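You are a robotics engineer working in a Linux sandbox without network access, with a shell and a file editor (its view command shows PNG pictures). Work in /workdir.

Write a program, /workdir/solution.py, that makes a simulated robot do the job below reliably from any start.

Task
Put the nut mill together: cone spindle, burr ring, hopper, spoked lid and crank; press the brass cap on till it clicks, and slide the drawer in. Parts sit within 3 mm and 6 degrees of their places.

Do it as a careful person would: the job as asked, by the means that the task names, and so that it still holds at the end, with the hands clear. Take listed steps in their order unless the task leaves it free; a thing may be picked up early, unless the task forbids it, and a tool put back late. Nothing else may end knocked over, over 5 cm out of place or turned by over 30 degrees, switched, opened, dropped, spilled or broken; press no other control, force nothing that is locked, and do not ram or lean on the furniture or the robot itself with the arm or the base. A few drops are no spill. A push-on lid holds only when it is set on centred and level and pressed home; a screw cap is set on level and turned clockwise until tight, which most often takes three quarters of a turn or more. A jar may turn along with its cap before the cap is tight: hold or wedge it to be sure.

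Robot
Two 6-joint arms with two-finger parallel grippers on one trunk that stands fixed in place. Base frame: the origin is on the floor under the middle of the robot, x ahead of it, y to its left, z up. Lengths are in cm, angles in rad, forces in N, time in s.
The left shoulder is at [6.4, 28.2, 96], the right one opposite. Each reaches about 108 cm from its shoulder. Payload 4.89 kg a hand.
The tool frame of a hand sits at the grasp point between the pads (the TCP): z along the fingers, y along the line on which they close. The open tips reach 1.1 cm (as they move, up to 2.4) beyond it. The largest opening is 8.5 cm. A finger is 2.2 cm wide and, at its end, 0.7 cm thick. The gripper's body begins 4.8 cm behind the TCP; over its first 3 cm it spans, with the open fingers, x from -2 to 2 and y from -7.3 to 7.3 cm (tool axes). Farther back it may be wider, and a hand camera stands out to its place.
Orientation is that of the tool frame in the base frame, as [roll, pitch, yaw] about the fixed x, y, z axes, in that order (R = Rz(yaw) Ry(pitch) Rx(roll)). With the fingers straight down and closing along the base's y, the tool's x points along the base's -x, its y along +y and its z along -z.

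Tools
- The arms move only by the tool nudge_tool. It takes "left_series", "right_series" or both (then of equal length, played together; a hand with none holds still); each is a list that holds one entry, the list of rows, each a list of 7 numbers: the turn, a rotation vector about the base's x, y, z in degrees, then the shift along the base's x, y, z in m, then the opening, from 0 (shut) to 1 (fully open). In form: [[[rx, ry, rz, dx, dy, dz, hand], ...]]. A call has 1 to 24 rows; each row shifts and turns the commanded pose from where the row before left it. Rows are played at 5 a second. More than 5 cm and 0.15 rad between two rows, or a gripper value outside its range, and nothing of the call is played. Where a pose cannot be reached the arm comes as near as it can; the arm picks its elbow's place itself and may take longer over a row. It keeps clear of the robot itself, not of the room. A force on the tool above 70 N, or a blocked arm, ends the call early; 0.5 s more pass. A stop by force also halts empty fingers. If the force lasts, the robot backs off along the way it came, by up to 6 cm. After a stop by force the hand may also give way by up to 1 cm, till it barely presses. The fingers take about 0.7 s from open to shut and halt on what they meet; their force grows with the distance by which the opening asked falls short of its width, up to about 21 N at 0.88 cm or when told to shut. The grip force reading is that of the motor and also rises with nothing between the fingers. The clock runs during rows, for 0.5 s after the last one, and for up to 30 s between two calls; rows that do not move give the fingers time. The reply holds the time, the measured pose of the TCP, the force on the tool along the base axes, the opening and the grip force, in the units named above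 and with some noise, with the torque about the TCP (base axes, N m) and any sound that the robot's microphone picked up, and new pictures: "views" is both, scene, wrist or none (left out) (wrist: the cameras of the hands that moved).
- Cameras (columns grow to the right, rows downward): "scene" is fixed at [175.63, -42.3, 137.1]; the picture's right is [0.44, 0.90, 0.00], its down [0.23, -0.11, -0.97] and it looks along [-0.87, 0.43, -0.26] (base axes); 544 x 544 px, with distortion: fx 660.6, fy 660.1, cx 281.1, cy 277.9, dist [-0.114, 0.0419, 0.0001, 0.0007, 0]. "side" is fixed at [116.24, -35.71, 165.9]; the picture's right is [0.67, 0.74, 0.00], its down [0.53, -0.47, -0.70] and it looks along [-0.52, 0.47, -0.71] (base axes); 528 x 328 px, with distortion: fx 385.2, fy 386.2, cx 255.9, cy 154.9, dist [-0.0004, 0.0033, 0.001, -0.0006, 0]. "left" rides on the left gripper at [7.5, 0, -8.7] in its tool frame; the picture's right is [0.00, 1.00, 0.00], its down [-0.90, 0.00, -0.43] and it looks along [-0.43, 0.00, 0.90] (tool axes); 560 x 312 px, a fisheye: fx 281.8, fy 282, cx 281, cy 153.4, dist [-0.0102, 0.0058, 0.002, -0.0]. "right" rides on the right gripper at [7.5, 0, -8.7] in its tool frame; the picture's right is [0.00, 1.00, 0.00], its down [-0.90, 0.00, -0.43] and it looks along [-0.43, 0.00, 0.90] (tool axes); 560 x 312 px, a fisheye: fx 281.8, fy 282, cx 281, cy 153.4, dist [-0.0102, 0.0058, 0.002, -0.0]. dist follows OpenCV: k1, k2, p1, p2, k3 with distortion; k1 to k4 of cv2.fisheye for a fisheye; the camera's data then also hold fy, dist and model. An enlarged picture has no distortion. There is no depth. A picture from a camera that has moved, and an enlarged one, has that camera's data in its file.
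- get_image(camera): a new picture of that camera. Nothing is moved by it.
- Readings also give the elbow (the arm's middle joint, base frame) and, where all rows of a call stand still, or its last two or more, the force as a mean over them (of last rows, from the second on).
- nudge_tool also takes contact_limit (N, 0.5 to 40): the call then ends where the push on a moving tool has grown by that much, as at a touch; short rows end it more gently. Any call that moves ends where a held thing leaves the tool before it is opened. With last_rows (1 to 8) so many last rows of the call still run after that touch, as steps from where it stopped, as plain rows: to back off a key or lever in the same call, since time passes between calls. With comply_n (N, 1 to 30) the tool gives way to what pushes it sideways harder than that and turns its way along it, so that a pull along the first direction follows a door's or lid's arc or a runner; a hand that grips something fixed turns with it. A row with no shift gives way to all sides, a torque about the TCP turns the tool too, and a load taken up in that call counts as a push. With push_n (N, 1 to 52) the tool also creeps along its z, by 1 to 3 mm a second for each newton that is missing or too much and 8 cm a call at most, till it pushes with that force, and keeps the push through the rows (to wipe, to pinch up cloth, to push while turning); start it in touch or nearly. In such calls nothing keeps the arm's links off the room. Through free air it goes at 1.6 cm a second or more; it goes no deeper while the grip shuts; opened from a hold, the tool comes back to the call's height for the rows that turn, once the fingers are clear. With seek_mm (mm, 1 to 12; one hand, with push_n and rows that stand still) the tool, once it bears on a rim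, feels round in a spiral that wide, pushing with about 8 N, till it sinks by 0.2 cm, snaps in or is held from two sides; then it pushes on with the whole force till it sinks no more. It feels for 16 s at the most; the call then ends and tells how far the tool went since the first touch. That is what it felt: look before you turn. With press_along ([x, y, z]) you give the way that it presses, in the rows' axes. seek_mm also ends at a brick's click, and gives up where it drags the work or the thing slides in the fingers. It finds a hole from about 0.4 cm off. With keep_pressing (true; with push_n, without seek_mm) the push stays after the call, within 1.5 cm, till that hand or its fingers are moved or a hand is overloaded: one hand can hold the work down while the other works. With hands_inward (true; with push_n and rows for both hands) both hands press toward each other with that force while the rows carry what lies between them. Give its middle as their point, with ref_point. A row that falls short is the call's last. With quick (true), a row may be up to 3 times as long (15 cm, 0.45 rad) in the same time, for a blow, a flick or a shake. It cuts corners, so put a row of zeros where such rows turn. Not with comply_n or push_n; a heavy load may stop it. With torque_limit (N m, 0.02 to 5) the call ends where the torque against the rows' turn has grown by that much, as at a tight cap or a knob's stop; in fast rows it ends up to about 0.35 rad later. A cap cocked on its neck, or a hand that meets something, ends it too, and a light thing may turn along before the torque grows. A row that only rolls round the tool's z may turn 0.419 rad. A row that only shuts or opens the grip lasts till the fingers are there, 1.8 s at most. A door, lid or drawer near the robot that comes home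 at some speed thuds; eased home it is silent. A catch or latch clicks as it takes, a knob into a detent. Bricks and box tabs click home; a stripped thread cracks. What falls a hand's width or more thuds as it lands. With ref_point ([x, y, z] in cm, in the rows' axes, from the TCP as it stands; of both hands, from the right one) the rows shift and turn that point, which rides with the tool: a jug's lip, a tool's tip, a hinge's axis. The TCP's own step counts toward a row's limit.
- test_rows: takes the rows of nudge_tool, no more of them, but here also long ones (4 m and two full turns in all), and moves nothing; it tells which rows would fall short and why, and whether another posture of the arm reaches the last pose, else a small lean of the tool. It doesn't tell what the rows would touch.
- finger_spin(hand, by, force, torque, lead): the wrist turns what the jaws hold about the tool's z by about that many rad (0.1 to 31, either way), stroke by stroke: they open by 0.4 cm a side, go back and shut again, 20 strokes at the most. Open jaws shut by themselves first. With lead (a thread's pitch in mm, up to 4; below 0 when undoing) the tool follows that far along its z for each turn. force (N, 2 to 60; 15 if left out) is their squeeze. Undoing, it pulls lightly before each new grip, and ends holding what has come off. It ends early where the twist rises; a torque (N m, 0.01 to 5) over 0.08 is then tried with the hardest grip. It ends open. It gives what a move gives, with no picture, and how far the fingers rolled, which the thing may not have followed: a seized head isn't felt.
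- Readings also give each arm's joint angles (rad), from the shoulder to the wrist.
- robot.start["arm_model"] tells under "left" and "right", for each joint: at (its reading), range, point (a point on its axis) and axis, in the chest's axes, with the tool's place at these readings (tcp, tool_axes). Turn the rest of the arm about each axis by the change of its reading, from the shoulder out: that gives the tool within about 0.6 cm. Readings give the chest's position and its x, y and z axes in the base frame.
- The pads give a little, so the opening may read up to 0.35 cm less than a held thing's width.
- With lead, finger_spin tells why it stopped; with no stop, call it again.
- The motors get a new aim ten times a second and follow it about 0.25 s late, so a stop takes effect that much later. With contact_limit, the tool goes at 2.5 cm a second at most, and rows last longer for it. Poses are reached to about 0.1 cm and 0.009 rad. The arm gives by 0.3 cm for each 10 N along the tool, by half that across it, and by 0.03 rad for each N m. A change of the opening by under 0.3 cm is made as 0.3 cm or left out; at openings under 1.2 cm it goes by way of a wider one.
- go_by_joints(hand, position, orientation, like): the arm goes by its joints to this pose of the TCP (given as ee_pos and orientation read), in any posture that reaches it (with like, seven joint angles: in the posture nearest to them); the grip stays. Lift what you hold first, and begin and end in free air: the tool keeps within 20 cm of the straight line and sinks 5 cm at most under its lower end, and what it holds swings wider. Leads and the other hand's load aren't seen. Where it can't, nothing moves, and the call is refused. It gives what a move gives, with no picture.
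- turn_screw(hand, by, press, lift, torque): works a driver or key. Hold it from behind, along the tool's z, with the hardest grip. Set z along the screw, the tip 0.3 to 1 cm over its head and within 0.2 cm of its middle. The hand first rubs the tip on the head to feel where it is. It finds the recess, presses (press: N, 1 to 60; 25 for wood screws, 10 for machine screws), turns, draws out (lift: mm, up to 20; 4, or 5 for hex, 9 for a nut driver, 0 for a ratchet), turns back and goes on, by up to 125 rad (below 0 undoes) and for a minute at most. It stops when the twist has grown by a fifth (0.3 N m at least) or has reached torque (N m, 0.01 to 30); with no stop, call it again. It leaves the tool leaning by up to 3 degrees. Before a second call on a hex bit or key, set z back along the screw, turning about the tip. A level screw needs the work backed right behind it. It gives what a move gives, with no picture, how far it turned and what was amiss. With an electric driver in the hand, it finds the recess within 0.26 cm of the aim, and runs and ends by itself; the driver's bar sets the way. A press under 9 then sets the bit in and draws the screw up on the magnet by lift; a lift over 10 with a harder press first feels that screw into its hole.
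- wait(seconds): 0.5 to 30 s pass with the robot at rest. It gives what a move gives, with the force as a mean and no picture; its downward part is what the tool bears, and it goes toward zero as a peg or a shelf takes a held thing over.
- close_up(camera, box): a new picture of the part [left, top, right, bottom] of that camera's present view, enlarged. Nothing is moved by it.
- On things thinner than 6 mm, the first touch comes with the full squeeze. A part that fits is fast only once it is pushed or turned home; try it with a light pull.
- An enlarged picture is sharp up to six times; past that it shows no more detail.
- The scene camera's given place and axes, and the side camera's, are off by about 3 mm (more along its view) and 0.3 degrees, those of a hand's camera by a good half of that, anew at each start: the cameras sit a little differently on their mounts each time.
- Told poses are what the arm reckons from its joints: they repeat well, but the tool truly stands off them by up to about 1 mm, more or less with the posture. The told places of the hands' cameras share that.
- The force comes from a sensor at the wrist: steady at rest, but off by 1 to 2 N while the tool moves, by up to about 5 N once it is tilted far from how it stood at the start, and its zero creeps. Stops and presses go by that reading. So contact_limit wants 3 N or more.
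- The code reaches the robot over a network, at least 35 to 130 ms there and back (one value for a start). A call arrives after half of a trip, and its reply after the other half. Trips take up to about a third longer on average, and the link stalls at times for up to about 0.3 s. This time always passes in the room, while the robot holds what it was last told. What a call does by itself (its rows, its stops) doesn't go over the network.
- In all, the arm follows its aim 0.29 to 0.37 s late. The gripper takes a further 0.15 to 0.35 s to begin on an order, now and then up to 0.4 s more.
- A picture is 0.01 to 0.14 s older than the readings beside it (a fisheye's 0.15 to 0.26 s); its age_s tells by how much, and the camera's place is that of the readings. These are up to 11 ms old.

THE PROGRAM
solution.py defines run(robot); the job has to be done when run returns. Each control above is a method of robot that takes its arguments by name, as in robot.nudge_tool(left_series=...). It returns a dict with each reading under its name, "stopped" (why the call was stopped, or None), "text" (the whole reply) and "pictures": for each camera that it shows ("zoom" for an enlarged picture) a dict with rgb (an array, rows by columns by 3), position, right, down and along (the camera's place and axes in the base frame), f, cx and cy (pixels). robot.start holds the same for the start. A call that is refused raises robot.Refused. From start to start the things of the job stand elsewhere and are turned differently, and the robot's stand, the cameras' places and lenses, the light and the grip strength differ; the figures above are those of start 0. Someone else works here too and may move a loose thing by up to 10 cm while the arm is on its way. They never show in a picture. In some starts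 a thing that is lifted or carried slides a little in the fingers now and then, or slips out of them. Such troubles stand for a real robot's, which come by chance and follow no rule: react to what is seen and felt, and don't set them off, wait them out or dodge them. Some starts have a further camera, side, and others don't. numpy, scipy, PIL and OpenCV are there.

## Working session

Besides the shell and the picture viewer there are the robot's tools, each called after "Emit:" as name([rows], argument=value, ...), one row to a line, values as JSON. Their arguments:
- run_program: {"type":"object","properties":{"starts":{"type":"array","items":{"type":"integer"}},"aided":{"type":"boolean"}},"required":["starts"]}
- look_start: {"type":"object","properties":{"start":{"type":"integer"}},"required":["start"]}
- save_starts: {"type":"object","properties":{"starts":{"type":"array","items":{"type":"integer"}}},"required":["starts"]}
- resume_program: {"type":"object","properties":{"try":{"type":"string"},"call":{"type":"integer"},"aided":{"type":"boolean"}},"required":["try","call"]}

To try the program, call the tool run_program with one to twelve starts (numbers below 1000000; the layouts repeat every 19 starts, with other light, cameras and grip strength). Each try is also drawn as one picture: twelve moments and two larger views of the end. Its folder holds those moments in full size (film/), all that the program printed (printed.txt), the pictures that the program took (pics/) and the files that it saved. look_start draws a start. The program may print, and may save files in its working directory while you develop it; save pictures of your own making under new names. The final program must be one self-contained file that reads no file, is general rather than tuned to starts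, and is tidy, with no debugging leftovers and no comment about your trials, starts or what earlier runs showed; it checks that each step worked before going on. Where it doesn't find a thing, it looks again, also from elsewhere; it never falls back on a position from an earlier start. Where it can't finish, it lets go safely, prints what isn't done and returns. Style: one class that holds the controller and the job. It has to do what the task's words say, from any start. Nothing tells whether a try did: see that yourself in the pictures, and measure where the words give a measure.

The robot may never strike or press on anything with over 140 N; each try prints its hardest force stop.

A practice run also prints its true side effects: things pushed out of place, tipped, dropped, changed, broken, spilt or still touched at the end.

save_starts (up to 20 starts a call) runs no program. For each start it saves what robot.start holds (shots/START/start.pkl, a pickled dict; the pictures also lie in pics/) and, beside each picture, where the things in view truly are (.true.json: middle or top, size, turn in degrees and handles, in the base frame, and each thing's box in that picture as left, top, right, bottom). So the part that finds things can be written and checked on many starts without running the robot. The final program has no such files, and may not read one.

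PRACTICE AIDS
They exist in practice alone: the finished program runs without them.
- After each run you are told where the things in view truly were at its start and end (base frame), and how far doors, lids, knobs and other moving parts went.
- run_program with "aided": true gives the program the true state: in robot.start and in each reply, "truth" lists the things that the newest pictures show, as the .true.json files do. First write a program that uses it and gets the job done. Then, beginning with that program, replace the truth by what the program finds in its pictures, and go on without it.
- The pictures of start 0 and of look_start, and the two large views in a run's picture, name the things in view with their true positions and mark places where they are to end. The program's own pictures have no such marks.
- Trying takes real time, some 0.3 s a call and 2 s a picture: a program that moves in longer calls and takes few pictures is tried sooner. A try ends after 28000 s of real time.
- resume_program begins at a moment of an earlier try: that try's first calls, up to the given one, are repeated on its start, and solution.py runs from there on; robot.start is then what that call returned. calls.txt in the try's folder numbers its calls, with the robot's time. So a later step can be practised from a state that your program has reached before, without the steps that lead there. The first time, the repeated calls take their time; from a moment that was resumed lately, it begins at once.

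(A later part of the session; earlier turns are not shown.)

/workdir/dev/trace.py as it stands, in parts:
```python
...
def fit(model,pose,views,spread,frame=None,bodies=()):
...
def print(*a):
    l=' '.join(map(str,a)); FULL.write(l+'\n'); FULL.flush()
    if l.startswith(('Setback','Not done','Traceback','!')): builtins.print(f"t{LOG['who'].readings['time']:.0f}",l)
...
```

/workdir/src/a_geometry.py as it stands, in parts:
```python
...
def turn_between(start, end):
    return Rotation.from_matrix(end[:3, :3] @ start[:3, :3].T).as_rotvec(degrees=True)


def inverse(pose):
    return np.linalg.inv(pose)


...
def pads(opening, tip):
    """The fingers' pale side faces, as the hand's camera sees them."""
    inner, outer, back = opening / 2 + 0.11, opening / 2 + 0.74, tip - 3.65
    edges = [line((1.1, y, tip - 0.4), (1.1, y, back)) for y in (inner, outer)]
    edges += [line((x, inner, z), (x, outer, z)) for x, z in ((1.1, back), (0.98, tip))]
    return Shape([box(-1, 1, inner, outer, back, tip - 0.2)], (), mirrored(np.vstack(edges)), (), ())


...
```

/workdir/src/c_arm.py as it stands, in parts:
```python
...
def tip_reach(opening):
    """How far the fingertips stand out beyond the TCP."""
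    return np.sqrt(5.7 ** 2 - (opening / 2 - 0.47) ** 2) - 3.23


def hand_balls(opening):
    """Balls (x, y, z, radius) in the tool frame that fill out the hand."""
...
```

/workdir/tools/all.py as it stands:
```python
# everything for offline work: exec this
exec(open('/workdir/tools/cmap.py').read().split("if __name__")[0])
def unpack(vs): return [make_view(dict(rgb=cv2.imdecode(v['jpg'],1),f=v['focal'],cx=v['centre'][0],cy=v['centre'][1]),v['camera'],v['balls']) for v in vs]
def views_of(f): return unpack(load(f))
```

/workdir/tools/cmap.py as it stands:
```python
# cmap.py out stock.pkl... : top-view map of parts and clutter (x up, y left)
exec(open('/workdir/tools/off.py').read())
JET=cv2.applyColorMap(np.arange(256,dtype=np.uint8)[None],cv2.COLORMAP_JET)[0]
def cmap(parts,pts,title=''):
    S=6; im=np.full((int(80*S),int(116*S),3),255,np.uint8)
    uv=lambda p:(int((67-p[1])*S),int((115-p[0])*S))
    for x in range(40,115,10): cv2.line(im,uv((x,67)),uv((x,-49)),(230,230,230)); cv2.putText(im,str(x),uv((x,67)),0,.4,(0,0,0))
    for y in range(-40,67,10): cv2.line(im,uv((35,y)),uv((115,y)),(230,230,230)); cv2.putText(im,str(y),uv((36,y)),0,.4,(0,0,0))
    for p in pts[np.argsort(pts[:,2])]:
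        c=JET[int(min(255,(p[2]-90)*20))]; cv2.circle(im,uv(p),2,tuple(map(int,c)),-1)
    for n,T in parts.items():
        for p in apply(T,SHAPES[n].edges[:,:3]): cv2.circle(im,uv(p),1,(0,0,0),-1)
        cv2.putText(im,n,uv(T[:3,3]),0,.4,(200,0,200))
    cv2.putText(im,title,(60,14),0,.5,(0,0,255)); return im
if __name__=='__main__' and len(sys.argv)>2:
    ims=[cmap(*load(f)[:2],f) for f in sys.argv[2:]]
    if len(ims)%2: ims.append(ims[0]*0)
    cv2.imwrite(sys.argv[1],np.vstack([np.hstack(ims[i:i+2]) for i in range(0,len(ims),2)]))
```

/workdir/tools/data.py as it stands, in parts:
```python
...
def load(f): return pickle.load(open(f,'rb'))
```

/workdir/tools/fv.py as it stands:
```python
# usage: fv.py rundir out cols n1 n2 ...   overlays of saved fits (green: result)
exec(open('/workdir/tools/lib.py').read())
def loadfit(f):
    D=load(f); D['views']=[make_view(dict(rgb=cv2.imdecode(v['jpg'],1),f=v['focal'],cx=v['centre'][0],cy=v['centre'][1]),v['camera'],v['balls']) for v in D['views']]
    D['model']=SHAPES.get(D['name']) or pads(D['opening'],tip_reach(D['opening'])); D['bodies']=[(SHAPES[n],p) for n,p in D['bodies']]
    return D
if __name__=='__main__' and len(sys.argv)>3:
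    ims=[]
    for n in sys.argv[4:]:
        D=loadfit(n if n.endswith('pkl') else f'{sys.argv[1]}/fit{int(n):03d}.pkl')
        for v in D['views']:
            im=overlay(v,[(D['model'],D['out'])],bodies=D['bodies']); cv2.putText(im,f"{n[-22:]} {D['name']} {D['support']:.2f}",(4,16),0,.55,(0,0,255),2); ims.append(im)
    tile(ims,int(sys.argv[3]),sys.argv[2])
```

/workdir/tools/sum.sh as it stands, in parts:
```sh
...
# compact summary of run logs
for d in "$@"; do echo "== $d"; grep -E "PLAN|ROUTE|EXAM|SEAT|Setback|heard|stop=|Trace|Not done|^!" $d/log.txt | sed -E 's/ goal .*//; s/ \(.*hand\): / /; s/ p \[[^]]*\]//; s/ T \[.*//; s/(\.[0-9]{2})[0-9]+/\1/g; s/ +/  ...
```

Emit:
run_program(starts=[16,23,28,29,30,31])

```text
start 16: the program ran to its end; ended at 562 s after 269 calls; force stops 0; side effects: none; picture: runs/022_start16/film.png
truly, at the start (base frame, cm): nut mill case middle [87.7, 17.7, 94.2], turned -86.0 degrees; cone spindle middle [93.7, 33.4, 97.1], turned -111.0 degrees; burr ring middle [72.0, 10.5, 91.2], turned 97.0 degrees; hopper middle [89.1, 2.0, 92.7], turned -93.0 degrees; spoked lid middle [75.4, -9.6, 91.3], turned -157.0 degrees; crank middle [73.5, 52.0, 92.0], turned -124.0 degrees; mill drawer middle [78.4, 37.4, 92.2], turned -72.0 degrees; brass cap middle [72.6, 20.7, 90.9], turned 49.0 degrees
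truly, at the end (base frame, cm): nut mill case middle [87.7, 17.7, 94.2], turned -86.0 degrees; cone spindle middle [87.8, 17.6, 101.7], turned -85.0 degrees; burr ring middle [87.7, 17.7, 98.5], turned 94.0 degrees; hopper middle [87.8, 17.7, 101.2], turned -90.0 degrees; spoked lid middle [87.7, 17.6, 104.6], turned -146.0 degrees; crank middle [88.1, 13.4, 107.8], turned -85.0 degrees; mill drawer middle [85.2, 17.5, 93.2], turned -86.0 degrees; brass cap middle [87.8, 17.5, 108.3], turned 53.0 degrees
truly, parts that move: kitchen scale tare button slides from 0 (shut) to 2 (open) mm: -0 at the start, -0 to -0 on the way, -0 at the end

start 23: the program ran to its end; ended at 741 s after 335 calls; force stops 0; side effects: none; picture: runs/022_start23/film.png
truly, at the start (base frame, cm): nut mill case middle [73.7, 7.1, 94.2], turned -82.0 degrees; cone spindle middle [75.3, 24.3, 97.1], turned -113.0 degrees; burr ring middle [60.0, 1.7, 91.2], turned -17.0 degrees; hopper middle [76.3, -11.4, 92.7], turned 35.0 degrees; spoked lid middle [60.7, -10.8, 91.3], turned 77.0 degrees; crank middle [64.9, 43.4, 92.0], turned -77.0 degrees; mill drawer middle [61.1, 24.2, 92.2], turned -172.0 degrees; brass cap middle [86.6, 15.1, 90.9], turned 16.0 degrees; spindle block middle [75.3, 24.3, 90.9], turned -113.0 degrees
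truly, at the end (base frame, cm): nut mill case middle [73.7, 7.1, 94.2], turned -82.0 degrees; cone spindle middle [73.7, 7.1, 101.7], turned -81.0 degrees; burr ring middle [73.7, 7.1, 98.5], turned -82.0 degrees; hopper middle [73.7, 7.1, 101.2], turned 41.0 degrees; spoked lid middle [73.7, 7.1, 104.6], turned 85.0 degrees; crank middle [74.3, 2.9, 107.8], turned -81.0 degrees; mill drawer middle [71.2, 6.7, 93.2], turned -82.0 degrees; brass cap middle [73.7, 7.0, 108.3], turned 6.0 degrees
truly, parts that move: kitchen scale tare button slides from 0 (shut) to 2 (open) mm: -0 at the start, -0 to -0 on the way, -0 at the end
t263 Setback: the hopper is not where it was.

start 28: the program ran to its end; ended at 1126 s after 507 calls; force stops 0; side effects: none; picture: runs/022_start28/film.png
truly, at the start (base frame, cm): nut mill case middle [64.0, 2.0, 94.2], turned -90.0 degrees; cone spindle middle [70.0, 15.7, 97.1], turned -125.0 degrees; burr ring middle [47.1, -0.5, 91.2], turned 124.0 degrees; hopper middle [59.7, -11.7, 92.7], turned -166.0 degrees; spoked lid middle [52.8, -26.5, 91.3], turned 95.0 degrees; crank middle [63.5, 31.9, 92.0], turned 58.0 degrees; mill drawer middle [54.2, 16.8, 92.2], turned -88.0 degrees; brass cap middle [50.4, 30.1, 90.9], turned -65.0 degrees; spindle block middle [70.0, 15.7, 90.9], turned -125.0 degrees
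truly, at the end (base frame, cm): nut mill case middle [64.0, 2.0, 94.2], turned -90.0 degrees; cone spindle middle [64.0, 2.0, 101.7], turned -89.0 degrees; burr ring middle [64.1, 2.0, 98.5], turned 90.0 degrees; hopper middle [64.1, 2.0, 101.2], turned -177.0 degrees; spoked lid middle [64.0, 2.0, 104.6], turned 92.0 degrees; crank middle [64.0, 6.2, 107.8], turned 91.0 degrees; mill drawer middle [61.5, 2.0, 93.2], turned -90.0 degrees; brass cap middle [64.0, 2.1, 108.3], turned -63.0 degrees
truly, parts that move: hanging ring turns from -80 (shut) to 80 (open) degrees: -0 at the start, -0 to -0 on the way, -0 at the end; kitchen scale tare button slides from 0 (shut) to 2 (open) mm: -0 at the start, -0 to -0 on the way, -0 at the end
t273 !SLIP hopper at [ 59.01  -8.79 100.06] yaw 0.1 lean 0.5 case [64.08  2.  ] heard 
t273 Setback: the hopper slipped out of the fingers.
t851 Setback: the drawer does not go in.

start 29: the program ran to its end; ended at 1310 s after 568 calls; force stops 0; side effects: none; picture: runs/022_start29/film.png
truly, at the start (base frame, cm): nut mill case middle [67.1, 12.3, 94.2], turned -109.0 degrees; cone spindle middle [72.8, 27.4, 97.1], turned -82.0 degrees; burr ring middle [53.1, 11.5, 91.2], turned -126.0 degrees; hopper middle [62.7, -3.2, 92.7], turned -84.0 degrees; spoked lid middle [60.8, -18.0, 91.3], turned 82.0 degrees; crank middle [59.5, 47.7, 92.0], turned -95.0 degrees; mill drawer middle [57.6, 29.9, 92.2], turned -102.0 degrees; brass cap middle [49.2, 45.9, 90.9], turned 134.0 degrees; spindle block middle [72.8, 27.4, 90.9], turned -82.0 degrees
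truly, at the end (base frame, cm): nut mill case middle [67.1, 12.3, 94.2], turned -109.0 degrees; cone spindle middle [67.0, 12.3, 101.7], turned -109.0 degrees; burr ring middle [67.1, 12.4, 98.5], turned -109.0 degrees; hopper middle [67.0, 12.4, 101.2], turned -90.0 degrees; spoked lid middle [67.0, 12.3, 104.6], turned 69.0 degrees; crank middle [65.6, 8.3, 107.8], turned -109.0 degrees; mill drawer middle [64.7, 13.2, 93.2], turned -109.0 degrees; brass cap middle [67.0, 12.2, 108.3], turned -122.0 degrees
truly, parts that move: kitchen scale tare button slides from 0 (shut) to 2 (open) mm: -0 at the start, -0 to -0 on the way, -0 at the end
t338 !SLIP lid at [ 60.28   0.8  102.62] yaw 113.6 lean 0.1 case [67.06 12.37] heard 
t338 Setback: the lid slipped out of the fingers.
t643 !SLIP cap at [49.15 45.83 93.1 ] yaw 0.0 lean 0.0 case [67.01 12.42] heard 
t643 Setback: the cap slipped out of the fingers.
t1045 Setback: the drawer does not go in.

start 30: the program ran to its end; ended at 933 s after 415 calls; force stops 0; side effects: none; picture: runs/022_start30/film.png
truly, at the start (base frame, cm): nut mill case middle [60.4, -3.0, 94.2], turned 172.0 degrees; cone spindle middle [77.8, 7.6, 97.1], turned -92.0 degrees; burr ring middle [75.9, -6.2, 91.2], turned -103.0 degrees; hopper middle [71.8, -22.8, 92.7], turned -62.0 degrees; spoked lid middle [55.2, -22.6, 91.3], turned -40.0 degrees; crank middle [68.8, 27.6, 92.0], turned 30.0 degrees; mill drawer middle [59.6, 12.4, 92.2], turned -81.0 degrees; brass cap middle [63.3, 35.5, 90.9], turned 74.0 degrees; spindle block middle [77.8, 7.6, 90.9], turned -92.0 degrees
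truly, at the end (base frame, cm): nut mill case middle [60.4, -3.0, 94.2], turned 172.0 degrees; cone spindle middle [60.4, -3.0, 101.7], turned -98.0 degrees; burr ring middle [60.3, -3.0, 98.5], turned -8.0 degrees; hopper middle [60.4, -3.1, 101.2], turned -57.0 degrees; spoked lid middle [60.4, -3.0, 104.6], turned -38.0 degrees; crank middle [56.2, -2.4, 107.8], turned 172.0 degrees; mill drawer middle [60.8, -0.5, 93.2], turned 172.0 degrees; brass cap middle [60.3, -3.0, 108.3], turned 83.0 degrees
truly, parts that move: hanging ring turns from -80 (shut) to 80 (open) degrees: -0 at the start, -0 to -0 on the way, -0 at the end; kitchen scale tare button slides from 0 (shut) to 2 (open) mm: -0 at the start, -0 to -0 on the way, -0 at the end
t217 !SLIP ring at [75.76 -6.32 95.68] yaw 137.8 lean 0.3 case [60.43 -2.96] heard 
t217 Setback: the ring slipped out of the fingers.
t378 Setback: the ring is not where it was.

start 31: the program ran to its end; ended at 727 s after 332 calls; force stops 0; side effects: none; picture: runs/022_start31/film.png
truly, at the start (base frame, cm): nut mill case middle [69.7, 6.5, 94.2], turned -54.0 degrees; cone spindle middle [84.6, 14.3, 97.1], turned -102.0 degrees; burr ring middle [64.9, -10.0, 91.2], turned -147.0 degrees; hopper middle [83.1, -15.5, 92.7], turned 93.0 degrees; spoked lid middle [70.8, -21.0, 91.3], turned 87.0 degrees; crank middle [78.0, 25.8, 92.0], turned -159.0 degrees; mill drawer middle [66.2, 24.0, 92.2], turned -1.0 degrees; brass cap middle [85.3, 35.9, 90.9], turned -102.0 degrees
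truly, at the end (base frame, cm): nut mill case middle [69.7, 6.5, 94.2], turned -54.0 degrees; cone spindle middle [69.8, 6.5, 101.7], turned -143.0 degrees; burr ring middle [69.7, 6.5, 98.5], turned 127.0 degrees; hopper middle [69.7, 6.5, 101.2], turned 96.0 degrees; spoked lid middle [69.8, 6.5, 104.6], turned 87.0 degrees; crank middle [73.1, 9.1, 107.8], turned 37.0 degrees; mill drawer middle [67.6, 5.0, 93.2], turned -54.0 degrees; brass cap middle [69.8, 6.6, 108.3], turned -110.0 degrees
truly, parts that move: hanging ring turns from -80 (shut) to 80 (open) degrees: -0 at the start, -0 to -0 on the way, -0 at the end; kitchen scale tare button slides from 0 (shut) to 2 (open) mm: -0 at the start, -0 to -0 on the way, -0 at the end
t317 Setback: the lid is not where it was.
```

```bash
cd /workdir; cp -r src/* src_c5/; for s in 16 23 28 29 30 31; do grep -E "SEAT (cap|drawer|crank)" runs/022_start$s/log.txt | tr '\n' ';'; echo; done; for s in 28 29; do sed -n '/PLAN drawer/,/STOCK/p' runs/022_start$s/log.txt | cut -c1-165| sed -E 's/ d \[.*//; s/ stop=in row//; s/\(.*hand\): //' | head -19; grep "PLAN drawer" runs/022_start$s/log.txt; done; grep -h "EXAM" runs/022*/log.txt | cut -c1-150
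```

```text
SEAT crank [ 0.06 -0.   -0.09] 3.8;SEAT cap [-0.02  0.1  -0.14] 0.8;SEAT drawer [ 0.09 -0.02 -0.01] 0.0;
SEAT crank [0.07 0.06 0.14] 5.0;SEAT cap [ 0.04  0.09 -0.13] 0.4;SEAT drawer [-0.08  0.06 -0.01] 0.0;
SEAT crank [-0.1  -0.28 -0.07] 1.5;SEAT cap [-0.   -0.03 -0.05] 1.9;SEAT drawer [ 0.1   0.   -0.01] 0.0;
SEAT crank [ 0.07  0.06 -0.03] 6.3;SEAT cap [ 0.07  0.12 -0.14] 1.7;SEAT drawer [-0.14 -0.04 -0.01] 0.0;
SEAT crank [-0.1   0.22 -0.13] 3.1;SEAT cap [-0.12  0.07 -0.11] 1.4;SEAT drawer [-0.02 -0.07 -0.01] 0.0;
SEAT crank [-0.05 -0.01 -0.06] 4.7;SEAT cap [-0.03 -0.05 -0.  ] 3.8;SEAT drawer [-0.11 -0.01 -0.02] 0.0;
PLAN drawer t728 right head 2->0 tilt 25->25 cost 3.7 goal [58.83  2.08 91.15] yaw -179.9 lean 0.0
   fit071 drawer sup 0.99 [56.22 17.08 90.01] yaw -178.2 lean 0.0
   fit072 drawer sup 0.96 [56.21 17.1  90.03] yaw -178.1 lean 0.0
   fit073 drawer sup 0.76 [56.27 16.96 93.05] yaw -178.0 lean 0.4
   fit074 drawer sup 0.74 [50.39  1.96 93.5 ] yaw -180.0 lean 0.1
   fit075 case sup 0.78 [64.07  2.12 89.87] yaw 180.0 lean 0.0
   t770 [4.0] 9 touch p [50.38  2.37 94.53] off [-5.85  0.03 -0.01] F [1.4, -0.9, -2.1] T [0.1, 0.07, 0.07] op 7.2
   fit076 drawer sup 0.73 [52.86  2.13 91.07] yaw -179.9 lean 0.5
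   t776 [4.0] 6 touch p [50.32  2.35 94.57] off [-5.93 -0.01 -0.01] F [0.2, -1.5, -1.8] T [0.14, 0.02, 0.09] op 7.2
   fit077 drawer sup 0.75 [52.86  2.11 91.09] yaw -180.0 lean 0.6
   t782 [4.0] 7 touch p [50.24  2.39 94.38] off [-5.96  0.03 -0.07] F [0.7, -0.9, -2.2] T [0.1, 0.06, 0.08] op 7.2
   fit078 drawer sup 0.74 [52.73  2.14 90.94] yaw 179.9 lean 0.4
   t788 [4.0] 7 touch p [50.3   2.25 94.53] off [-5.97 -0.02 -0.03] F [-0.3, -1.0, -1.8] T [0.13, 0.02, 0.11] op 7.2
   fit079 drawer sup 0.74 [52.76  2.07 91.07] yaw 179.9 lean 0.2
   t794 [4.0] 8 touch p [50.38  2.4  94.53] off [-5.89 -0.02 -0.01] F [0.1, -1.2, -2.6] T [0.15, 0.1, 0.05] op 7.2
   fit080 drawer sup 0.72 [52.72  2.17 90.36] yaw 179.9 lean 0.1
   t802 [4.0] 15 touch p [51.31  2.26 95.19] off [-5.11  0.03  0.07] F [1.2, -1.4, -1.9] T [0.14, 0.04, 0.07] op 7.2
   fit081 drawer sup 0.74 [53.66  2.01 91.02] yaw 179.8 lean 0.7
   t807 [4.0] 6 touch p [51.2   2.35 95.26] off [-5.2   0.   -0.03] F [1.2, -1.6, -2.0] T [0.17, 0.04, 0.09] op 7.2
PLAN drawer t728 right head 2->0 tilt 25->25 cost 3.7 goal [58.83  2.08 91.15] yaw -179.9 lean 0.0
PLAN drawer t983 left head 2->-0 tilt 25->25 cost 3.9 goal [58.87  2.01 91.14] yaw 180.0 lean 0.0
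PLAN drawer t1073 right head 0->0 tilt 45->45 cost 0.7 goal [64.52  2.05 91.02] yaw -179.9 lean 0.0
PLAN drawer t923 right head -12->-20 tilt 25->25 cost 4.0 goal [62.27 14.31 91.26] yaw 160.3 lean 0.0
   fit073 drawer sup 0.99 [59.55 29.75 90.04] yaw 167.5 lean 0.0
   fit074 drawer sup 0.96 [59.53 29.75 90.06] yaw 167.5 lean 0.0
   fit075 drawer sup 0.77 [59.57 29.58 93.07] yaw 167.4 lean 0.3
   fit076 drawer sup 0.76 [54.26 17.11 94.26] yaw 160.2 lean 0.2
   fit077 case sup 0.97 [66.87 12.62 90.14] yaw 160.2 lean 0.0
   t959 [4.0] 19 touch p [54.77 17.12 94.14] off [-4.77  1.69  0.03] F [-0.8, -0.5, -1.4] T [0.03, -0.11, 0.0] op 7.21
   fit078 drawer sup 0.70 [57.1  16.09 91.24] yaw 160.4 lean 0.6
   fit079 drawer sup 0.70 [57.1  16.09 91.24] yaw 160.5 lean 0.7
   t966 [4.0] 8 touch p [54.74 17.21 94.18] off [-4.79  1.75  0.03] F [-0.9, -0.8, -1.2] T [0.08, -0.05, 0.02] op 7.21
   fit080 drawer sup 0.75 [57.11 16.21 91.29] yaw 159.8 lean 0.5
   t972 [4.0] 9 touch p [54.74 17.11 94.01] off [-4.76  1.65  0.02] F [-1.2, -0.7, -1.0] T [0.08, -0.09, 0.04] op 7.21
   fit081 drawer sup 0.72 [57.15 16.16 91.23] yaw 160.2 lean 0.1
   t979 [4.0] 9 touch p [54.79 17.07 94.15] off [-4.7   1.67  0.  ] F [-1.1, -0.2, -1.2] T [0.02, -0.1, 0.01] op 7.21
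   fit082 drawer sup 0.77 [57.1  16.08 91.32] yaw 160.1 lean 0.4
   t984 [4.0] 5 touch p [54.68 17.28 94.08] off [-4.86  1.75 -0.06] F [-0.8, -0.5, -1.2] T [0.04, -0.09, -0.01] op 7.21
   fit083 drawer sup 0.76 [57.06 16.23 91.28] yaw 160.0 lean 0.3
   t991 [4.0] 9 touch p [54.74 17.08 94.04] off [-4.71  1.69  0.01] F [-1.0, -0.3, -1.1] T [0.03, -0.07, 0.01] op 7.21
   fit084 drawer sup 0.69 [57.18 16.12 91.18] yaw 160.3 lean 0.1
PLAN drawer t923 right head -12->-20 tilt 25->25 cost 4.0 goal [62.27 14.31 91.26] yaw 160.3 lean 0.0
PLAN drawer t1179 right head -13->-19 tilt 25->25 cost 4.0 goal [62.18 13.97 91.14] yaw 160.6 lean 0.0
PLAN drawer t1269 right head -20->-20 tilt 45->45 cost 0.7 goal [67.6  12.25 90.92] yaw 160.2 lean 0.0
EXAM 1 hopper guess [69.4  -5.58 90.  ] yaw 0.0 lean 0.0 -> 0.84 [69.42 -5.63 90.  ] yaw 0.3 lean 0.4
EXAM 1 hopper guess [ 63.04 -15.9   92.78] yaw -53.3 lean 66.0 -> 0.77 [ 62.99 -15.95  92.86] yaw -53.3 lean 66.2
EXAM 2 hopper guess [ 55.61 -12.82  90.05] yaw -60.1 lean 0.2 -> 0.87 [ 55.58 -12.79  90.05] yaw -0.0 lean 0.1
EXAM 3 drawer guess [56.2  17.3  90.03] yaw -177.8 lean 0.3 -> 0.88 [56.24 17.39 90.08] yaw -178.1 lean 0.5
EXAM 1 lid guess [60.08 -4.17 90.  ] yaw 105.2 lean 0.0 -> 0.94 [60.05 -4.41 90.08] yaw 104.3 lean 0.1
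EXAM 2 cap guess [53.12 49.69 91.82] yaw 180.0 lean 180.0 -> 0.76 [53.58 50.51 91.13] yaw 43.4 lean 90.4
EXAM 3 cap guess [54.95 16.68 90.03] yaw -44.9 lean 0.4 -> 0.69 [54.96 16.68 89.97] yaw -37.4 lean 0.1
EXAM 4 drawer guess [59.57 29.88 90.  ] yaw 167.7 lean 0.2 -> 0.88 [59.55 30.08 90.03] yaw 167.5 lean 0.0
EXAM 1 ring guess [76.07 -6.1  90.  ] yaw 154.2 lean 0.0 -> 0.93 [76.1  -6.05 90.05] yaw 154.2 lean 0.2
EXAM 2 ring guess [ 74.96 -15.59  90.  ] yaw 160.2 lean 0.0 -> 0.87 [ 75.08 -15.63  90.  ] yaw 159.7 lean 0.1
EXAM 1 lid guess [ 78.36 -17.36  90.  ] yaw 114.4 lean 0.0 -> 0.93 [ 78.45 -17.4   89.98] yaw -4.7 lean 0.1
```

```bash
cd /workdir; python3 tools/fv.py runs/022_start28 /tmp/a.png 3 72 73 76 runs/022_start29/fit075.pkl runs/022_start29/fit076.pkl runs/022_start29/fit078.pkl; grep -E "fit07[2-4]" runs/022_start28/log.txt;  grep -E "fit07[4-6]" runs/022_start29/log.txt; sed -n '/PLAN drawer t1179/,$p' runs/022_start29/log.txt | head -9
```

```text
   fit072 drawer sup 0.96 [56.21 17.1  90.03] yaw -178.1 lean 0.0 d [-0.01  0.02  0.02] r [ 0.   -0.    0.01]
   fit073 drawer sup 0.76 [56.27 16.96 93.05] yaw -178.0 lean 0.4 d [ 0.05 -0.13 -0.05] r [0.36 0.03 0.11]
   fit074 drawer sup 0.74 [50.39  1.96 93.5 ] yaw -180.0 lean 0.1 d [-0.03  0.01 -0.67] r [ 0.21  0.19 -0.02]
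   fit074 drawer sup 0.96 [59.53 29.75 90.06] yaw 167.5 lean 0.0 d [-0.02  0.01  0.02] r [-0.   -0.   -0.02]
   fit075 drawer sup 0.77 [59.57 29.58 93.07] yaw 167.4 lean 0.3 d [ 0.04 -0.15 -0.04] r [ 0.03 -0.26 -0.16]
   fit076 drawer sup 0.76 [54.26 17.11 94.26] yaw 160.2 lean 0.2 d [-0.07  0.02  0.01] r [-0.21  0.32 -0.07]
PLAN drawer t1179 right head -13->-19 tilt 25->25 cost 4.0 goal [62.18 13.97 91.14] yaw 160.6 lean 0.0
   fit095 drawer sup 1.00 [59.59 30.24 90.05] yaw 167.4 lean 0.0 d [0.04 0.16 0.02] r [-0.   -0.   -0.03]
   fit096 drawer sup 0.95 [59.57 30.23 90.06] yaw 167.4 lean 0.0 d [-0.02 -0.01  0.  ] r [-0.   -0.    0.02]
   fit097 drawer sup 0.97 [59.69 30.45 93.02] yaw 167.4 lean 0.1 d [ 0.14  0.24 -0.04] r [-0.04 -0.17 -0.02]
   fit098 drawer sup 0.93 [54.16 16.83 93.6 ] yaw 160.3 lean 0.8 d [-0.08  0.02 -0.54] r [ 0.19  0.71 -0.18]
   fit099 case sup 0.92 [66.94 12.49 89.95] yaw 160.2 lean 0.0 d [-0.14  0.25 -0.05] r [-0.   -0.   -0.41]
PLAN drawer t1269 right head -20->-20 tilt 45->45 cost 0.7 goal [67.6  12.25 90.92] yaw 160.2 lean 0.0
   fit100 drawer sup 0.75 [61.94 14.39 91.05] yaw 159.9 lean 0.1 d [-0.19  0.08 -0.1 ] r [-0.   -0.   -0.01]
   fit101 drawer sup 0.74 [61.85 14.38 90.98] yaw 160.0 lean 0.1 d [-0.09 -0.01 -0.07] r [-0.   -0.    0.06]
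```

View /tmp/a.png

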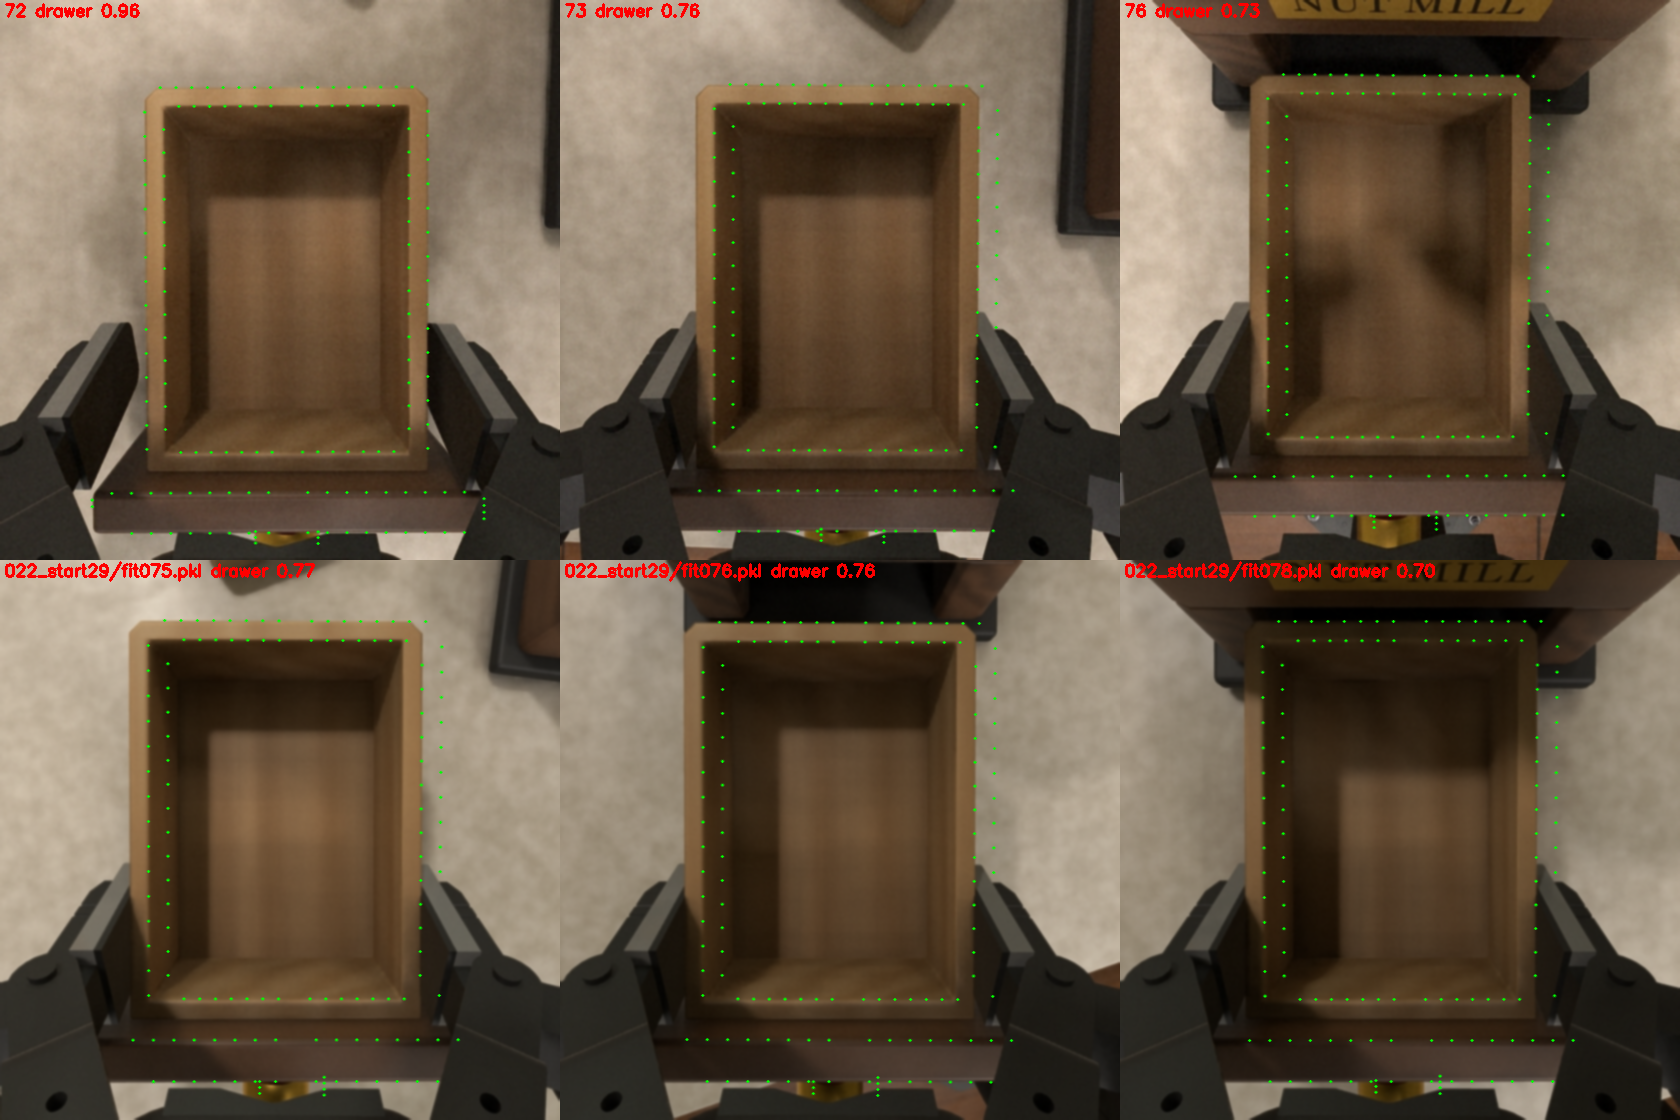

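```bash
cd /workdir; for s in 28 29 16 23 30 31; do grep -m1 STOCK runs/022_start$s/log.txt; head -6 runs/022_start$s/log.txt | sed -E 's/.*sup ([0-9.]+).* d (\[.*\]) r.*/\1 \2/' | tr '\n' ' '; echo; done; cat > /tmp/t6.py <<'E'
exec(open('/workdir/tools/all.py').read())
exec(open('/workdir/tools/fv.py').read().split("if __name__")[0].split('\n',2)[2])
for run,ns in (('022_start28',(71,72,73,74)),('022_start29',(73,74,75,76,95,96,97,98))):
  for n in ns:
    D=loadfit(f'/workdir/runs/{run}/fit{n:03d}.pkl'); T=D['tool']; w=D['opening']; v=D['views'][0]._replace(balls=np.zeros((0,4)))
    r=fit(pads(w,tip_reach(w)),T,[v],(.18,.18,.18,0,0,0))
    print(run,n,'op',w,'prior in hand',(inverse(T)@D['pose'])[:3,3],'out',(inverse(T)@D['out'])[:3,3],'pads',(inverse(T)@r.pose)[:3,3],round(r.support,2))
E
python3 /tmp/t6.py
```

```text
STOCK cpu 45.1 t 88.7 {'left': array([0.01, 0.03, 0.13]), 'right': array([ 0.09, -0.1 , -0.21])}
0.89 [-0.01  0.08  0.11] 0.89 [-0.    0.08  0.11] 0.86 [-0.    0.07  0.1 ] 0.88 [-0.02  0.   -0.25] 0.89 [ 0.1  -0.05 -0.23] 0.86 [ 0.1  -0.04 -0.22] 
STOCK cpu 44.8 t 93.0 {'left': array([ 0.18, -0.04, -0.06]), 'right': array([-0.34, -0.03, -0.04])}
0.84 [-0.11  0.11 -0.14] 0.85 [-0.1   0.1  -0.14] 0.84 [-0.09  0.08 -0.04] 0.87 [0.19 0.27 0.12] 0.90 [0.19 0.28 0.13] 0.82 [ 0.11  0.28 -0.03] 
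STOCK cpu 44.9 t 87.0 {'left': array([0.18, 0.01, 0.13]), 'right': array([ 0.09, -0.09, -0.04])}
0.85 [-0.1   0.21  0.05] 0.84 [-0.1   0.2   0.04] 0.81 [-0.1   0.19  0.05] 0.81 [ 0.03 -0.11 -0.12] 0.86 [ 0.04 -0.1  -0.07] 0.87 [ 0.05 -0.1  -0.07] 
STOCK cpu 44.6 t 86.7 {'left': array([-0.11,  0.21,  0.03]), 'right': array([ 0.23,  0.02, -0.13])}
0.78 [ 0.15 -0.01  0.08] 0.84 [0.27 0.05 0.09] 0.79 [ 0.21  0.05 -0.08] 0.86 [-0.1  -0.13 -0.23] 0.86 [-0.09 -0.12 -0.2 ] 0.85 [-0.09 -0.12 -0.22] 
STOCK cpu 44.7 t 86.5 {'left': array([ 0.12,  0.11, -0.07]), 'right': array([ 0.34,  0.03, -0.29])}
0.87 [ 0.16  0.2  -0.14] 0.87 [ 0.05  0.12 -0.12] 0.85 [ 0.06  0.11 -0.09] 0.93 [-0.11 -0.15 -0.43] 0.88 [-0.11 -0.15 -0.41] 0.85 [-0.12 -0.12 -0.34] 
STOCK cpu 46.9 t 87.9 {'left': array([ 0.19, -0.09, -0.2 ]), 'right': array([0.46, 0.13, 0.06])}
0.79 [-0.13  0.04 -0.29] 0.88 [-0.12  0.03 -0.21] 0.86 [-0.12  0.03 -0.26] 0.93 [-0.46 -0.27 -0.22] 0.87 [-0.33 -0.32 -0.14] 0.86 [-0.32 -0.3  -0.11] 
022_start28 71 op 8.48 prior in hand [-1.59  0.05 10.05] out [-1.5  -0.21 10.07] pads [0. 0. 0.] 0.0
022_start28 72 op 8.48 prior in hand [ 1.47 -0.    3.79] out [ 1.47 -0.02  3.77] pads [-0.07 -0.26  0.12] 1.0
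022_start28 73 op 7.2 prior in hand [1.41 0.07 3.76] out [1.42 0.2  3.82] pads [-0.15 -0.26  0.21] 0.72
022_start28 74 op 7.2 prior in hand [1.42 0.2  3.82] out [1.11 0.19 4.42] pads [-0.16 -0.26  0.21] 0.85
022_start29 73 op 8.53 prior in hand [-1.53 -0.01 10.11] out [-1.56 -0.36 10.05] pads [ 0.  0. -0.] 0.0
022_start29 74 op 8.53 prior in hand [1.47 0.04 3.77] out [1.46 0.04 3.75] pads [-0.14 -0.3  -0.02] 0.83
022_start29 75 op 7.21 prior in hand [1.44 0.03 3.77] out [1.49 0.17 3.83] pads [-0.22 -0.3   0.13] 0.68
022_start29 76 op 7.21 prior in hand [1.49 0.17 3.83] out [1.43 0.17 3.8 ] pads [-0.27 -0.3   0.1 ] 0.67
022_start29 95 op 8.53 prior in hand [-1.49 -0.06 10.19] out [-1.47 -0.23 10.17] pads [0. 0. 0.] 0.0
022_start29 96 op 8.53 prior in hand [ 1.36 -0.06  3.77] out [ 1.35 -0.04  3.76] pads [-0.18 -0.28  0.03] 1.0
022_start29 97 op 7.21 prior in hand [ 1.34 -0.01  3.8 ] out [ 1.4  -0.27  3.87] pads [-0.2  -0.29  0.13] 0.65
022_start29 98 op 7.21 prior in hand [ 1.4  -0.27  3.87] out [ 1.09 -0.26  4.32] pads [-0.25 -0.27  0.1 ] 0.8
```

```bash
cd /workdir; cat > /tmp/t6.py <<'E'
exec(open('/workdir/tools/all.py').read())
exec(open('/workdir/tools/fv.py').read().split("if __name__")[0].split('\n',2)[2])
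for run in ('022_start29','022_start28'):
  last=None
  for f in sorted(glob.glob(f'/workdir/runs/{run}/fit*.pkl')):
    D=load(f); T=D['tool']; w=D['opening']
    key=(D['name'],round(w))
    if len(D['views'])>1 or key==last or D['name'] in('case',): continue
    D=loadfit(f); v=D['views'][0]._replace(balls=np.zeros((0,4)))
    r=fit(pads(w,tip_reach(w)),T,[v],(.18,.18,.18,0,0,0))
    if r.support<0.6: continue
    last=key
    print(f[-10:-4],D['name'],'op',w,'cam',(inverse(T)@v.camera)[:3,3],'f %.0f'%v.focal,'pads',(inverse(T)@r.pose)[:3,3],round(r.support,2))
E
python3 /tmp/t6.py
```

```text
fit001 other op 2.0 cam [ 7.52  0.05 -8.78] f 1229 pads [-0.19  0.04  0.06] 0.84
fit002 other op 3.0 cam [ 7.52  0.05 -8.78] f 971 pads [-0.18  0.04  0.06] 0.85
fit003 other op 4.16 cam [ 7.52  0.05 -8.78] f 771 pads [-0.12  0.04 -0.01] 0.84
fit004 other op 2.05 cam [ 7.67  0.01 -8.64] f 1207 pads [0.34 0.03 0.04] 0.87
fit005 other op 3.05 cam [ 7.67  0.01 -8.64] f 971 pads [0.36 0.03 0.03] 0.9
fit006 other op 4.24 cam [ 7.67  0.01 -8.64] f 760 pads [ 0.26 -0.05  0.16] 0.82
fit009 spindle op 3.65 cam [ 7.66  0.02 -8.89] f 1446 pads [-0.02 -0.01 -0.08] 1.0
fit010 spindle op 1.19 cam [ 7.68 -0.   -8.86] f 1449 pads [ 0.03  0.05 -0.1 ] 0.85
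fit019 ring op 5.0 cam [ 7.75  0.04 -8.83] f 1056 pads [-0.05  0.01  0.14] 0.98
fit028 hopper op 2.19 cam [ 7.59 -0.07 -8.83] f 516 pads [-0.03 -0.09 -0.09] 0.97
fit029 hopper op 0.43 cam [ 7.61 -0.02 -8.82] f 515 pads [-0.06  0.01 -0.05] 0.8
fit036 lid op 4.4 cam [ 7.65 -0.04 -8.85] f 940 pads [-0.01  0.1  -0.04] 0.88
fit038 lid op 2.4 cam [ 7.67 -0.03 -8.88] f 618 pads [-0.08  0.09  0.03] 0.79
fit039 lid op 4.43 cam [ 7.76  0.   -8.84] f 945 pads [ 0.09  0.13 -0.04] 0.9
fit041 lid op 2.4 cam [ 7.79 -0.   -8.86] f 622 pads [ 0.01 -0.02  0.04] 0.8
fit046 lid op 4.43 cam [ 7.74 -0.   -8.81] f 951 pads [ 0.1  -0.02 -0.06] 0.89
fit049 crank op 4.05 cam [ 7.7  -0.1  -8.87] f 830 pads [ 0.02  0.03 -0.08] 0.79
fit051 crank op 2.48 cam [ 7.69 -0.1  -8.88] f 865 pads [ 0.12 -0.2  -0.27] 0.75
fit053 spindle op 2.48 cam [ 7.71 -0.08 -8.86] f 1642 pads [ 0.01 -0.01 -0.05] 0.91
fit056 crank op 4.08 cam [ 7.64 -0.08 -8.86] f 862 pads [-0.05 -0.09 -0.02] 0.91
fit061 cap op 2.05 cam [ 7.04  0.03 -8.65] f 1598 pads [-0.18 -0.05 -0.11] 0.83
fit067 spindle op 2.05 cam [ 7.18 -0.22 -8.75] f 1642 pads [-0.27 -0.22  0.18] 0.81
fit069 cap op 2.05 cam [ 7.16 -0.18 -8.76] f 1582 pads [-0.26 -0.2   0.05] 0.82
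fit074 drawer op 8.53 cam [ 7.19 -0.21 -8.76] f 416 pads [-0.14 -0.3  -0.02] 0.83
fit075 drawer op 7.21 cam [ 7.18 -0.22 -8.72] f 418 pads [-0.22 -0.3   0.13] 0.68
fit096 drawer op 8.53 cam [ 7.18 -0.19 -8.76] f 419 pads [-0.18 -0.28  0.03] 1.0
fit097 drawer op 7.21 cam [ 7.21 -0.22 -8.71] f 421 pads [-0.2  -0.29  0.13] 0.65
fit100 drawer op 3.16 cam [ 7.17 -0.22 -8.74] f 890 pads [-0.08 -0.35 -0.12] 0.83
fit001 other op 2.03 cam [ 7.5   0.06 -8.8 ] f 1225 pads [-0.03 -0.03 -0.13] 0.89
fit002 other op 3.04 cam [ 7.5   0.06 -8.8 ] f 971 pads [-0.01 -0.03 -0.13] 0.89
fit003 other op 4.25 cam [ 7.5   0.06 -8.8 ] f 760 pads [-0.01 -0.03 -0.12] 0.86
fit004 other op 2.03 cam [ 7.66  0.05 -8.64] f 1225 pads [-0.12 -0.02  0.22] 0.88
fit005 other op 3.04 cam [ 7.66  0.05 -8.64] f 971 pads [-0.09  0.11  0.21] 0.89
fit006 other op 4.25 cam [ 7.67  0.05 -8.65] f 760 pads [-0.08  0.1   0.2 ] 0.86
fit009 spindle op 3.64 cam [ 7.67  0.07 -8.89] f 1465 pads [-0.07 -0.04 -0.09] 1.0
fit010 spindle op 1.21 cam [ 7.67  0.03 -8.86] f 1478 pads [-0.15  0.02  0.05] 0.75
fit019 ring op 5.0 cam [ 7.64  0.07 -8.87] f 933 pads [-0.02  0.06 -0.2 ] 0.85
fit027 hopper op 2.16 cam [ 7.49 -0.03 -8.67] f 841 pads [ 0.07  0.05 -0.2 ] 0.99
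fit029 hopper op 0.4 cam [ 7.47 -0.03 -8.66] f 530 pads [-0.04 -0.04 -0.03] 0.9
fit030 hopper op 2.2 cam [ 7.63 -0.26 -8.92] f 704 pads [-0.08 -0.21 -0.12] 0.88
fit032 hopper op 0.4 cam [ 7.66 -0.25 -8.87] f 516 pads [-0.17 -0.24  0.09] 0.79
fit034 hopper op 2.23 cam [ 7.8  -0.1  -8.93] f 846 pads [ 0.1  -0.03 -0.18] 1.0
fit036 hopper op 0.49 cam [ 7.75 -0.1  -8.93] f 533 pads [-0.01 -0.12 -0.08] 0.84
fit042 hopper op 2.2 cam [ 7.79 -0.09 -8.94] f 838 pads [ 0.09 -0.03 -0.19] 1.0
fit043 lid op 4.39 cam [ 7.65  0.09 -8.86] f 944 pads [-0.07  0.13 -0.06] 0.82
fit045 lid op 2.48 cam [ 7.61  0.04 -8.92] f 622 pads [-0.21  0.09  0.01] 0.84
fit050 lid op 4.45 cam [ 7.61  0.06 -8.93] f 957 pads [-0.14 -0.03 -0.06] 0.88
fit053 crank op 4.03 cam [ 7.59  0.12 -8.7 ] f 832 pads [ 0.07  0.01 -0.04] 0.94
fit055 crank op 2.48 cam [ 7.57  0.08 -8.67] f 861 pads [-0.13  0.01  0.22] 0.76
fit057 spindle op 2.48 cam [ 7.51  0.09 -8.67] f 1642 pads [ 0.02  0.07 -0.05] 0.92
fit060 crank op 4.09 cam [ 7.55  0.11 -8.67] f 825 pads [0.02 0.03 0.03] 0.85
fit063 cap op 2.03 cam [ 7.53 -0.01 -8.65] f 1584 pads [-0.1  -0.08  0.13] 0.86
fit065 spindle op 2.03 cam [ 7.53 -0.03 -8.66] f 1637 pads [-0.14  0.01  0.19] 0.71
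fit067 cap op 2.03 cam [ 7.53 -0.03 -8.71] f 1584 pads [-0.03 -0.01  0.  ] 0.73
fit072 drawer op 8.48 cam [ 7.74 -0.22 -8.87] f 416 pads [-0.07 -0.26  0.12] 1.0
fit073 drawer op 7.2 cam [ 7.72 -0.24 -8.85] f 418 pads [-0.15 -0.26  0.21] 0.72
fit092 drawer op 8.51 cam [ 7.5   0.04 -8.7 ] f 419 pads [-0.07  0.03  0.06] 0.98
fit093 drawer op 7.2 cam [ 7.51  0.04 -8.7 ] f 421 pads [-0.12  0.02  0.16] 0.66
fit096 drawer op 3.24 cam [ 7.67 -0.22 -8.85] f 890 pads [-0.04 -0.3  -0.04] 0.84
```

```bash
cd /workdir; cat > /tmp/t7.py <<'E'
exec(open('/workdir/tools/all.py').read())
for run in ('022_start29',):
    vs=load(f'/workdir/runs/{run}/survey2.pkl'); B=hand_balls(8.5); first=None
    for v in vs:
        b=v['balls'][:21,:3]; R,_=Rotation.align_vectors(b-b.mean(0),B[:21,:3]-B[:21,:3].mean(0))
        T=np.eye(4); T[:3,:3]=R.as_matrix(); T[:3,3]=b.mean(0)-T[:3,:3]@B[:21,:3].mean(0)
        rel=inverse(T)@v['camera']; first=rel if first is None else first
        print(T[:3,3],'rel',rel[:3,3],'world',T[:3,:3]@(rel[:3,3]-first[:3,3]),'rot',turn_between(first,rel))
E
python3 /tmp/t7.py; ls runs/022_start29/pics | head -4; cat runs/022_start29/pics/$(ls runs/022_start29/pics | grep json | sed -n 6p); sed -n 1,6p runs/022_start29/calls.txt | cut -c1-200
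```

```text
[ 49.92   1.38 118.8 ] rel [ 7.35 -0.04 -8.68] world [0. 0. 0.] rot [0. 0. 0.]
[ 53.41 -14.58 118.81] rel [ 7.35  0.   -8.68] world [ 0.04 -0.02 -0.  ] rot [-0.03 -0.02 -0.03]
[ 48.43 -30.59 118.82] rel [ 7.34  0.01 -8.67] world [ 0.04 -0.03 -0.01] rot [ 0.05 -0.04 -0.03]
[ 63.51 -30.56 118.81] rel [ 7.34 -0.02 -8.7 ] world [ 0.01 -0.02  0.01] rot [-0.05  0.07  0.03]
[ 68.47 -14.58 118.82] rel [ 7.33 -0.02 -8.67] world [ 0.01 -0.02 -0.01] rot [ 0.01  0.11 -0.  ]
[ 65.02   1.45 118.79] rel [ 7.33 -0.03 -8.67] world [ 0.   -0.01 -0.02] rot [0.01 0.01 0.01]
[ 79.74   1.62 118.79] rel [ 7.35 -0.04 -8.68] world [ 0.01  0.   -0.  ] rot [ 0.    0.   -0.03]
[ 83.3  -14.44 118.81] rel [ 7.34 -0.05 -8.69] world [-0.01 -0.01  0.01] rot [-0.02  0.01 -0.05]
[ 78.31 -30.45 118.82] rel [ 7.32 -0.03 -8.66] world [ 0.   -0.02 -0.03] rot [0.08 0.01 0.01]
[ 91.11 -28.53 118.44] rel [ 7.26 -0.12 -8.68] world [-0.1   0.03 -0.05] rot [ 0.01  0.06 -0.02]
[ 96.03 -12.5  118.5 ] rel [ 7.26 -0.12 -8.64] world [-0.08  0.05 -0.08] rot [ 0.04  0.08 -0.03]
[ 46.43  12.55 118.97] rel [ 7.72 -0.02 -8.86] world [ 0.11 -0.24  0.32] rot [ 0.01 -0.02 -0.03]
[ 55.52  28.59 118.83] rel [ 7.7   0.03 -8.86] world [ 0.07 -0.24  0.32] rot [0.13 0.06 0.  ]
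[ 51.5   44.62 118.84] rel [ 7.7   0.02 -8.88] world [ 0.06 -0.23  0.34] rot [0.03 0.02 0.01]
[ 66.51  44.62 118.87] rel [ 7.71  0.01 -8.85] world [ 0.08 -0.24  0.31] rot [ 0.06  0.11 -0.  ]
[ 70.47  28.59 118.83] rel [ 7.7   0.02 -8.89] world [ 0.06 -0.24  0.34] rot [ 0.08  0.05 -0.01]
[ 61.5   12.57 118.87] rel [ 7.72 -0.   -8.85] world [ 0.1  -0.24  0.32] rot [ 0.08  0.02 -0.02]
[ 76.3   12.45 118.88] rel [ 7.72 -0.   -8.84] world [ 0.12 -0.24  0.31] rot [ 0.06 -0.   -0.01]
[ 85.26  28.46 118.85] rel [ 7.69  0.02 -8.86] world [ 0.09 -0.22  0.32] rot [ 0.03 -0.01  0.02]
[ 81.22  44.47 118.89] rel [ 7.7   0.   -8.83] world [ 0.11 -0.24  0.29] rot [-0.01 -0.05 -0.02]
[ 94.02  42.53 118.56] rel [ 7.67  0.02 -8.82] world [ 0.13 -0.15  0.3 ] rot [0.06 0.02 0.03]
[ 98.02  26.52 118.45] rel [ 7.71 -0.03 -8.87] world [ 0.16 -0.11  0.36] rot [-0.01  0.04  0.03]
[ 89.11  10.57 118.42] rel [ 7.7  -0.01 -8.88] world [ 0.14 -0.11  0.36] rot [-0.01  0.06 -0.02]
000_left.json
000_left.png
000_right.json
000_right.png
{"position": [47.87, 10.04, 130.06], "right": [-0.8691, -0.4946, 0.0033], "down": [-0.4946, 0.8691, -0.0007], "along": [-0.0025, -0.0023, -1.0], "f": 970.9, "cx": 279.8, "cy": 94.9, "age_s": 0.214}1 3.4 s nudge_tool
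2 8.1 s nudge_tool
3 10.7 s nudge_tool
4 10.8 s close_up
5 13.5 s nudge_tool
6 13.7 s close_up
```

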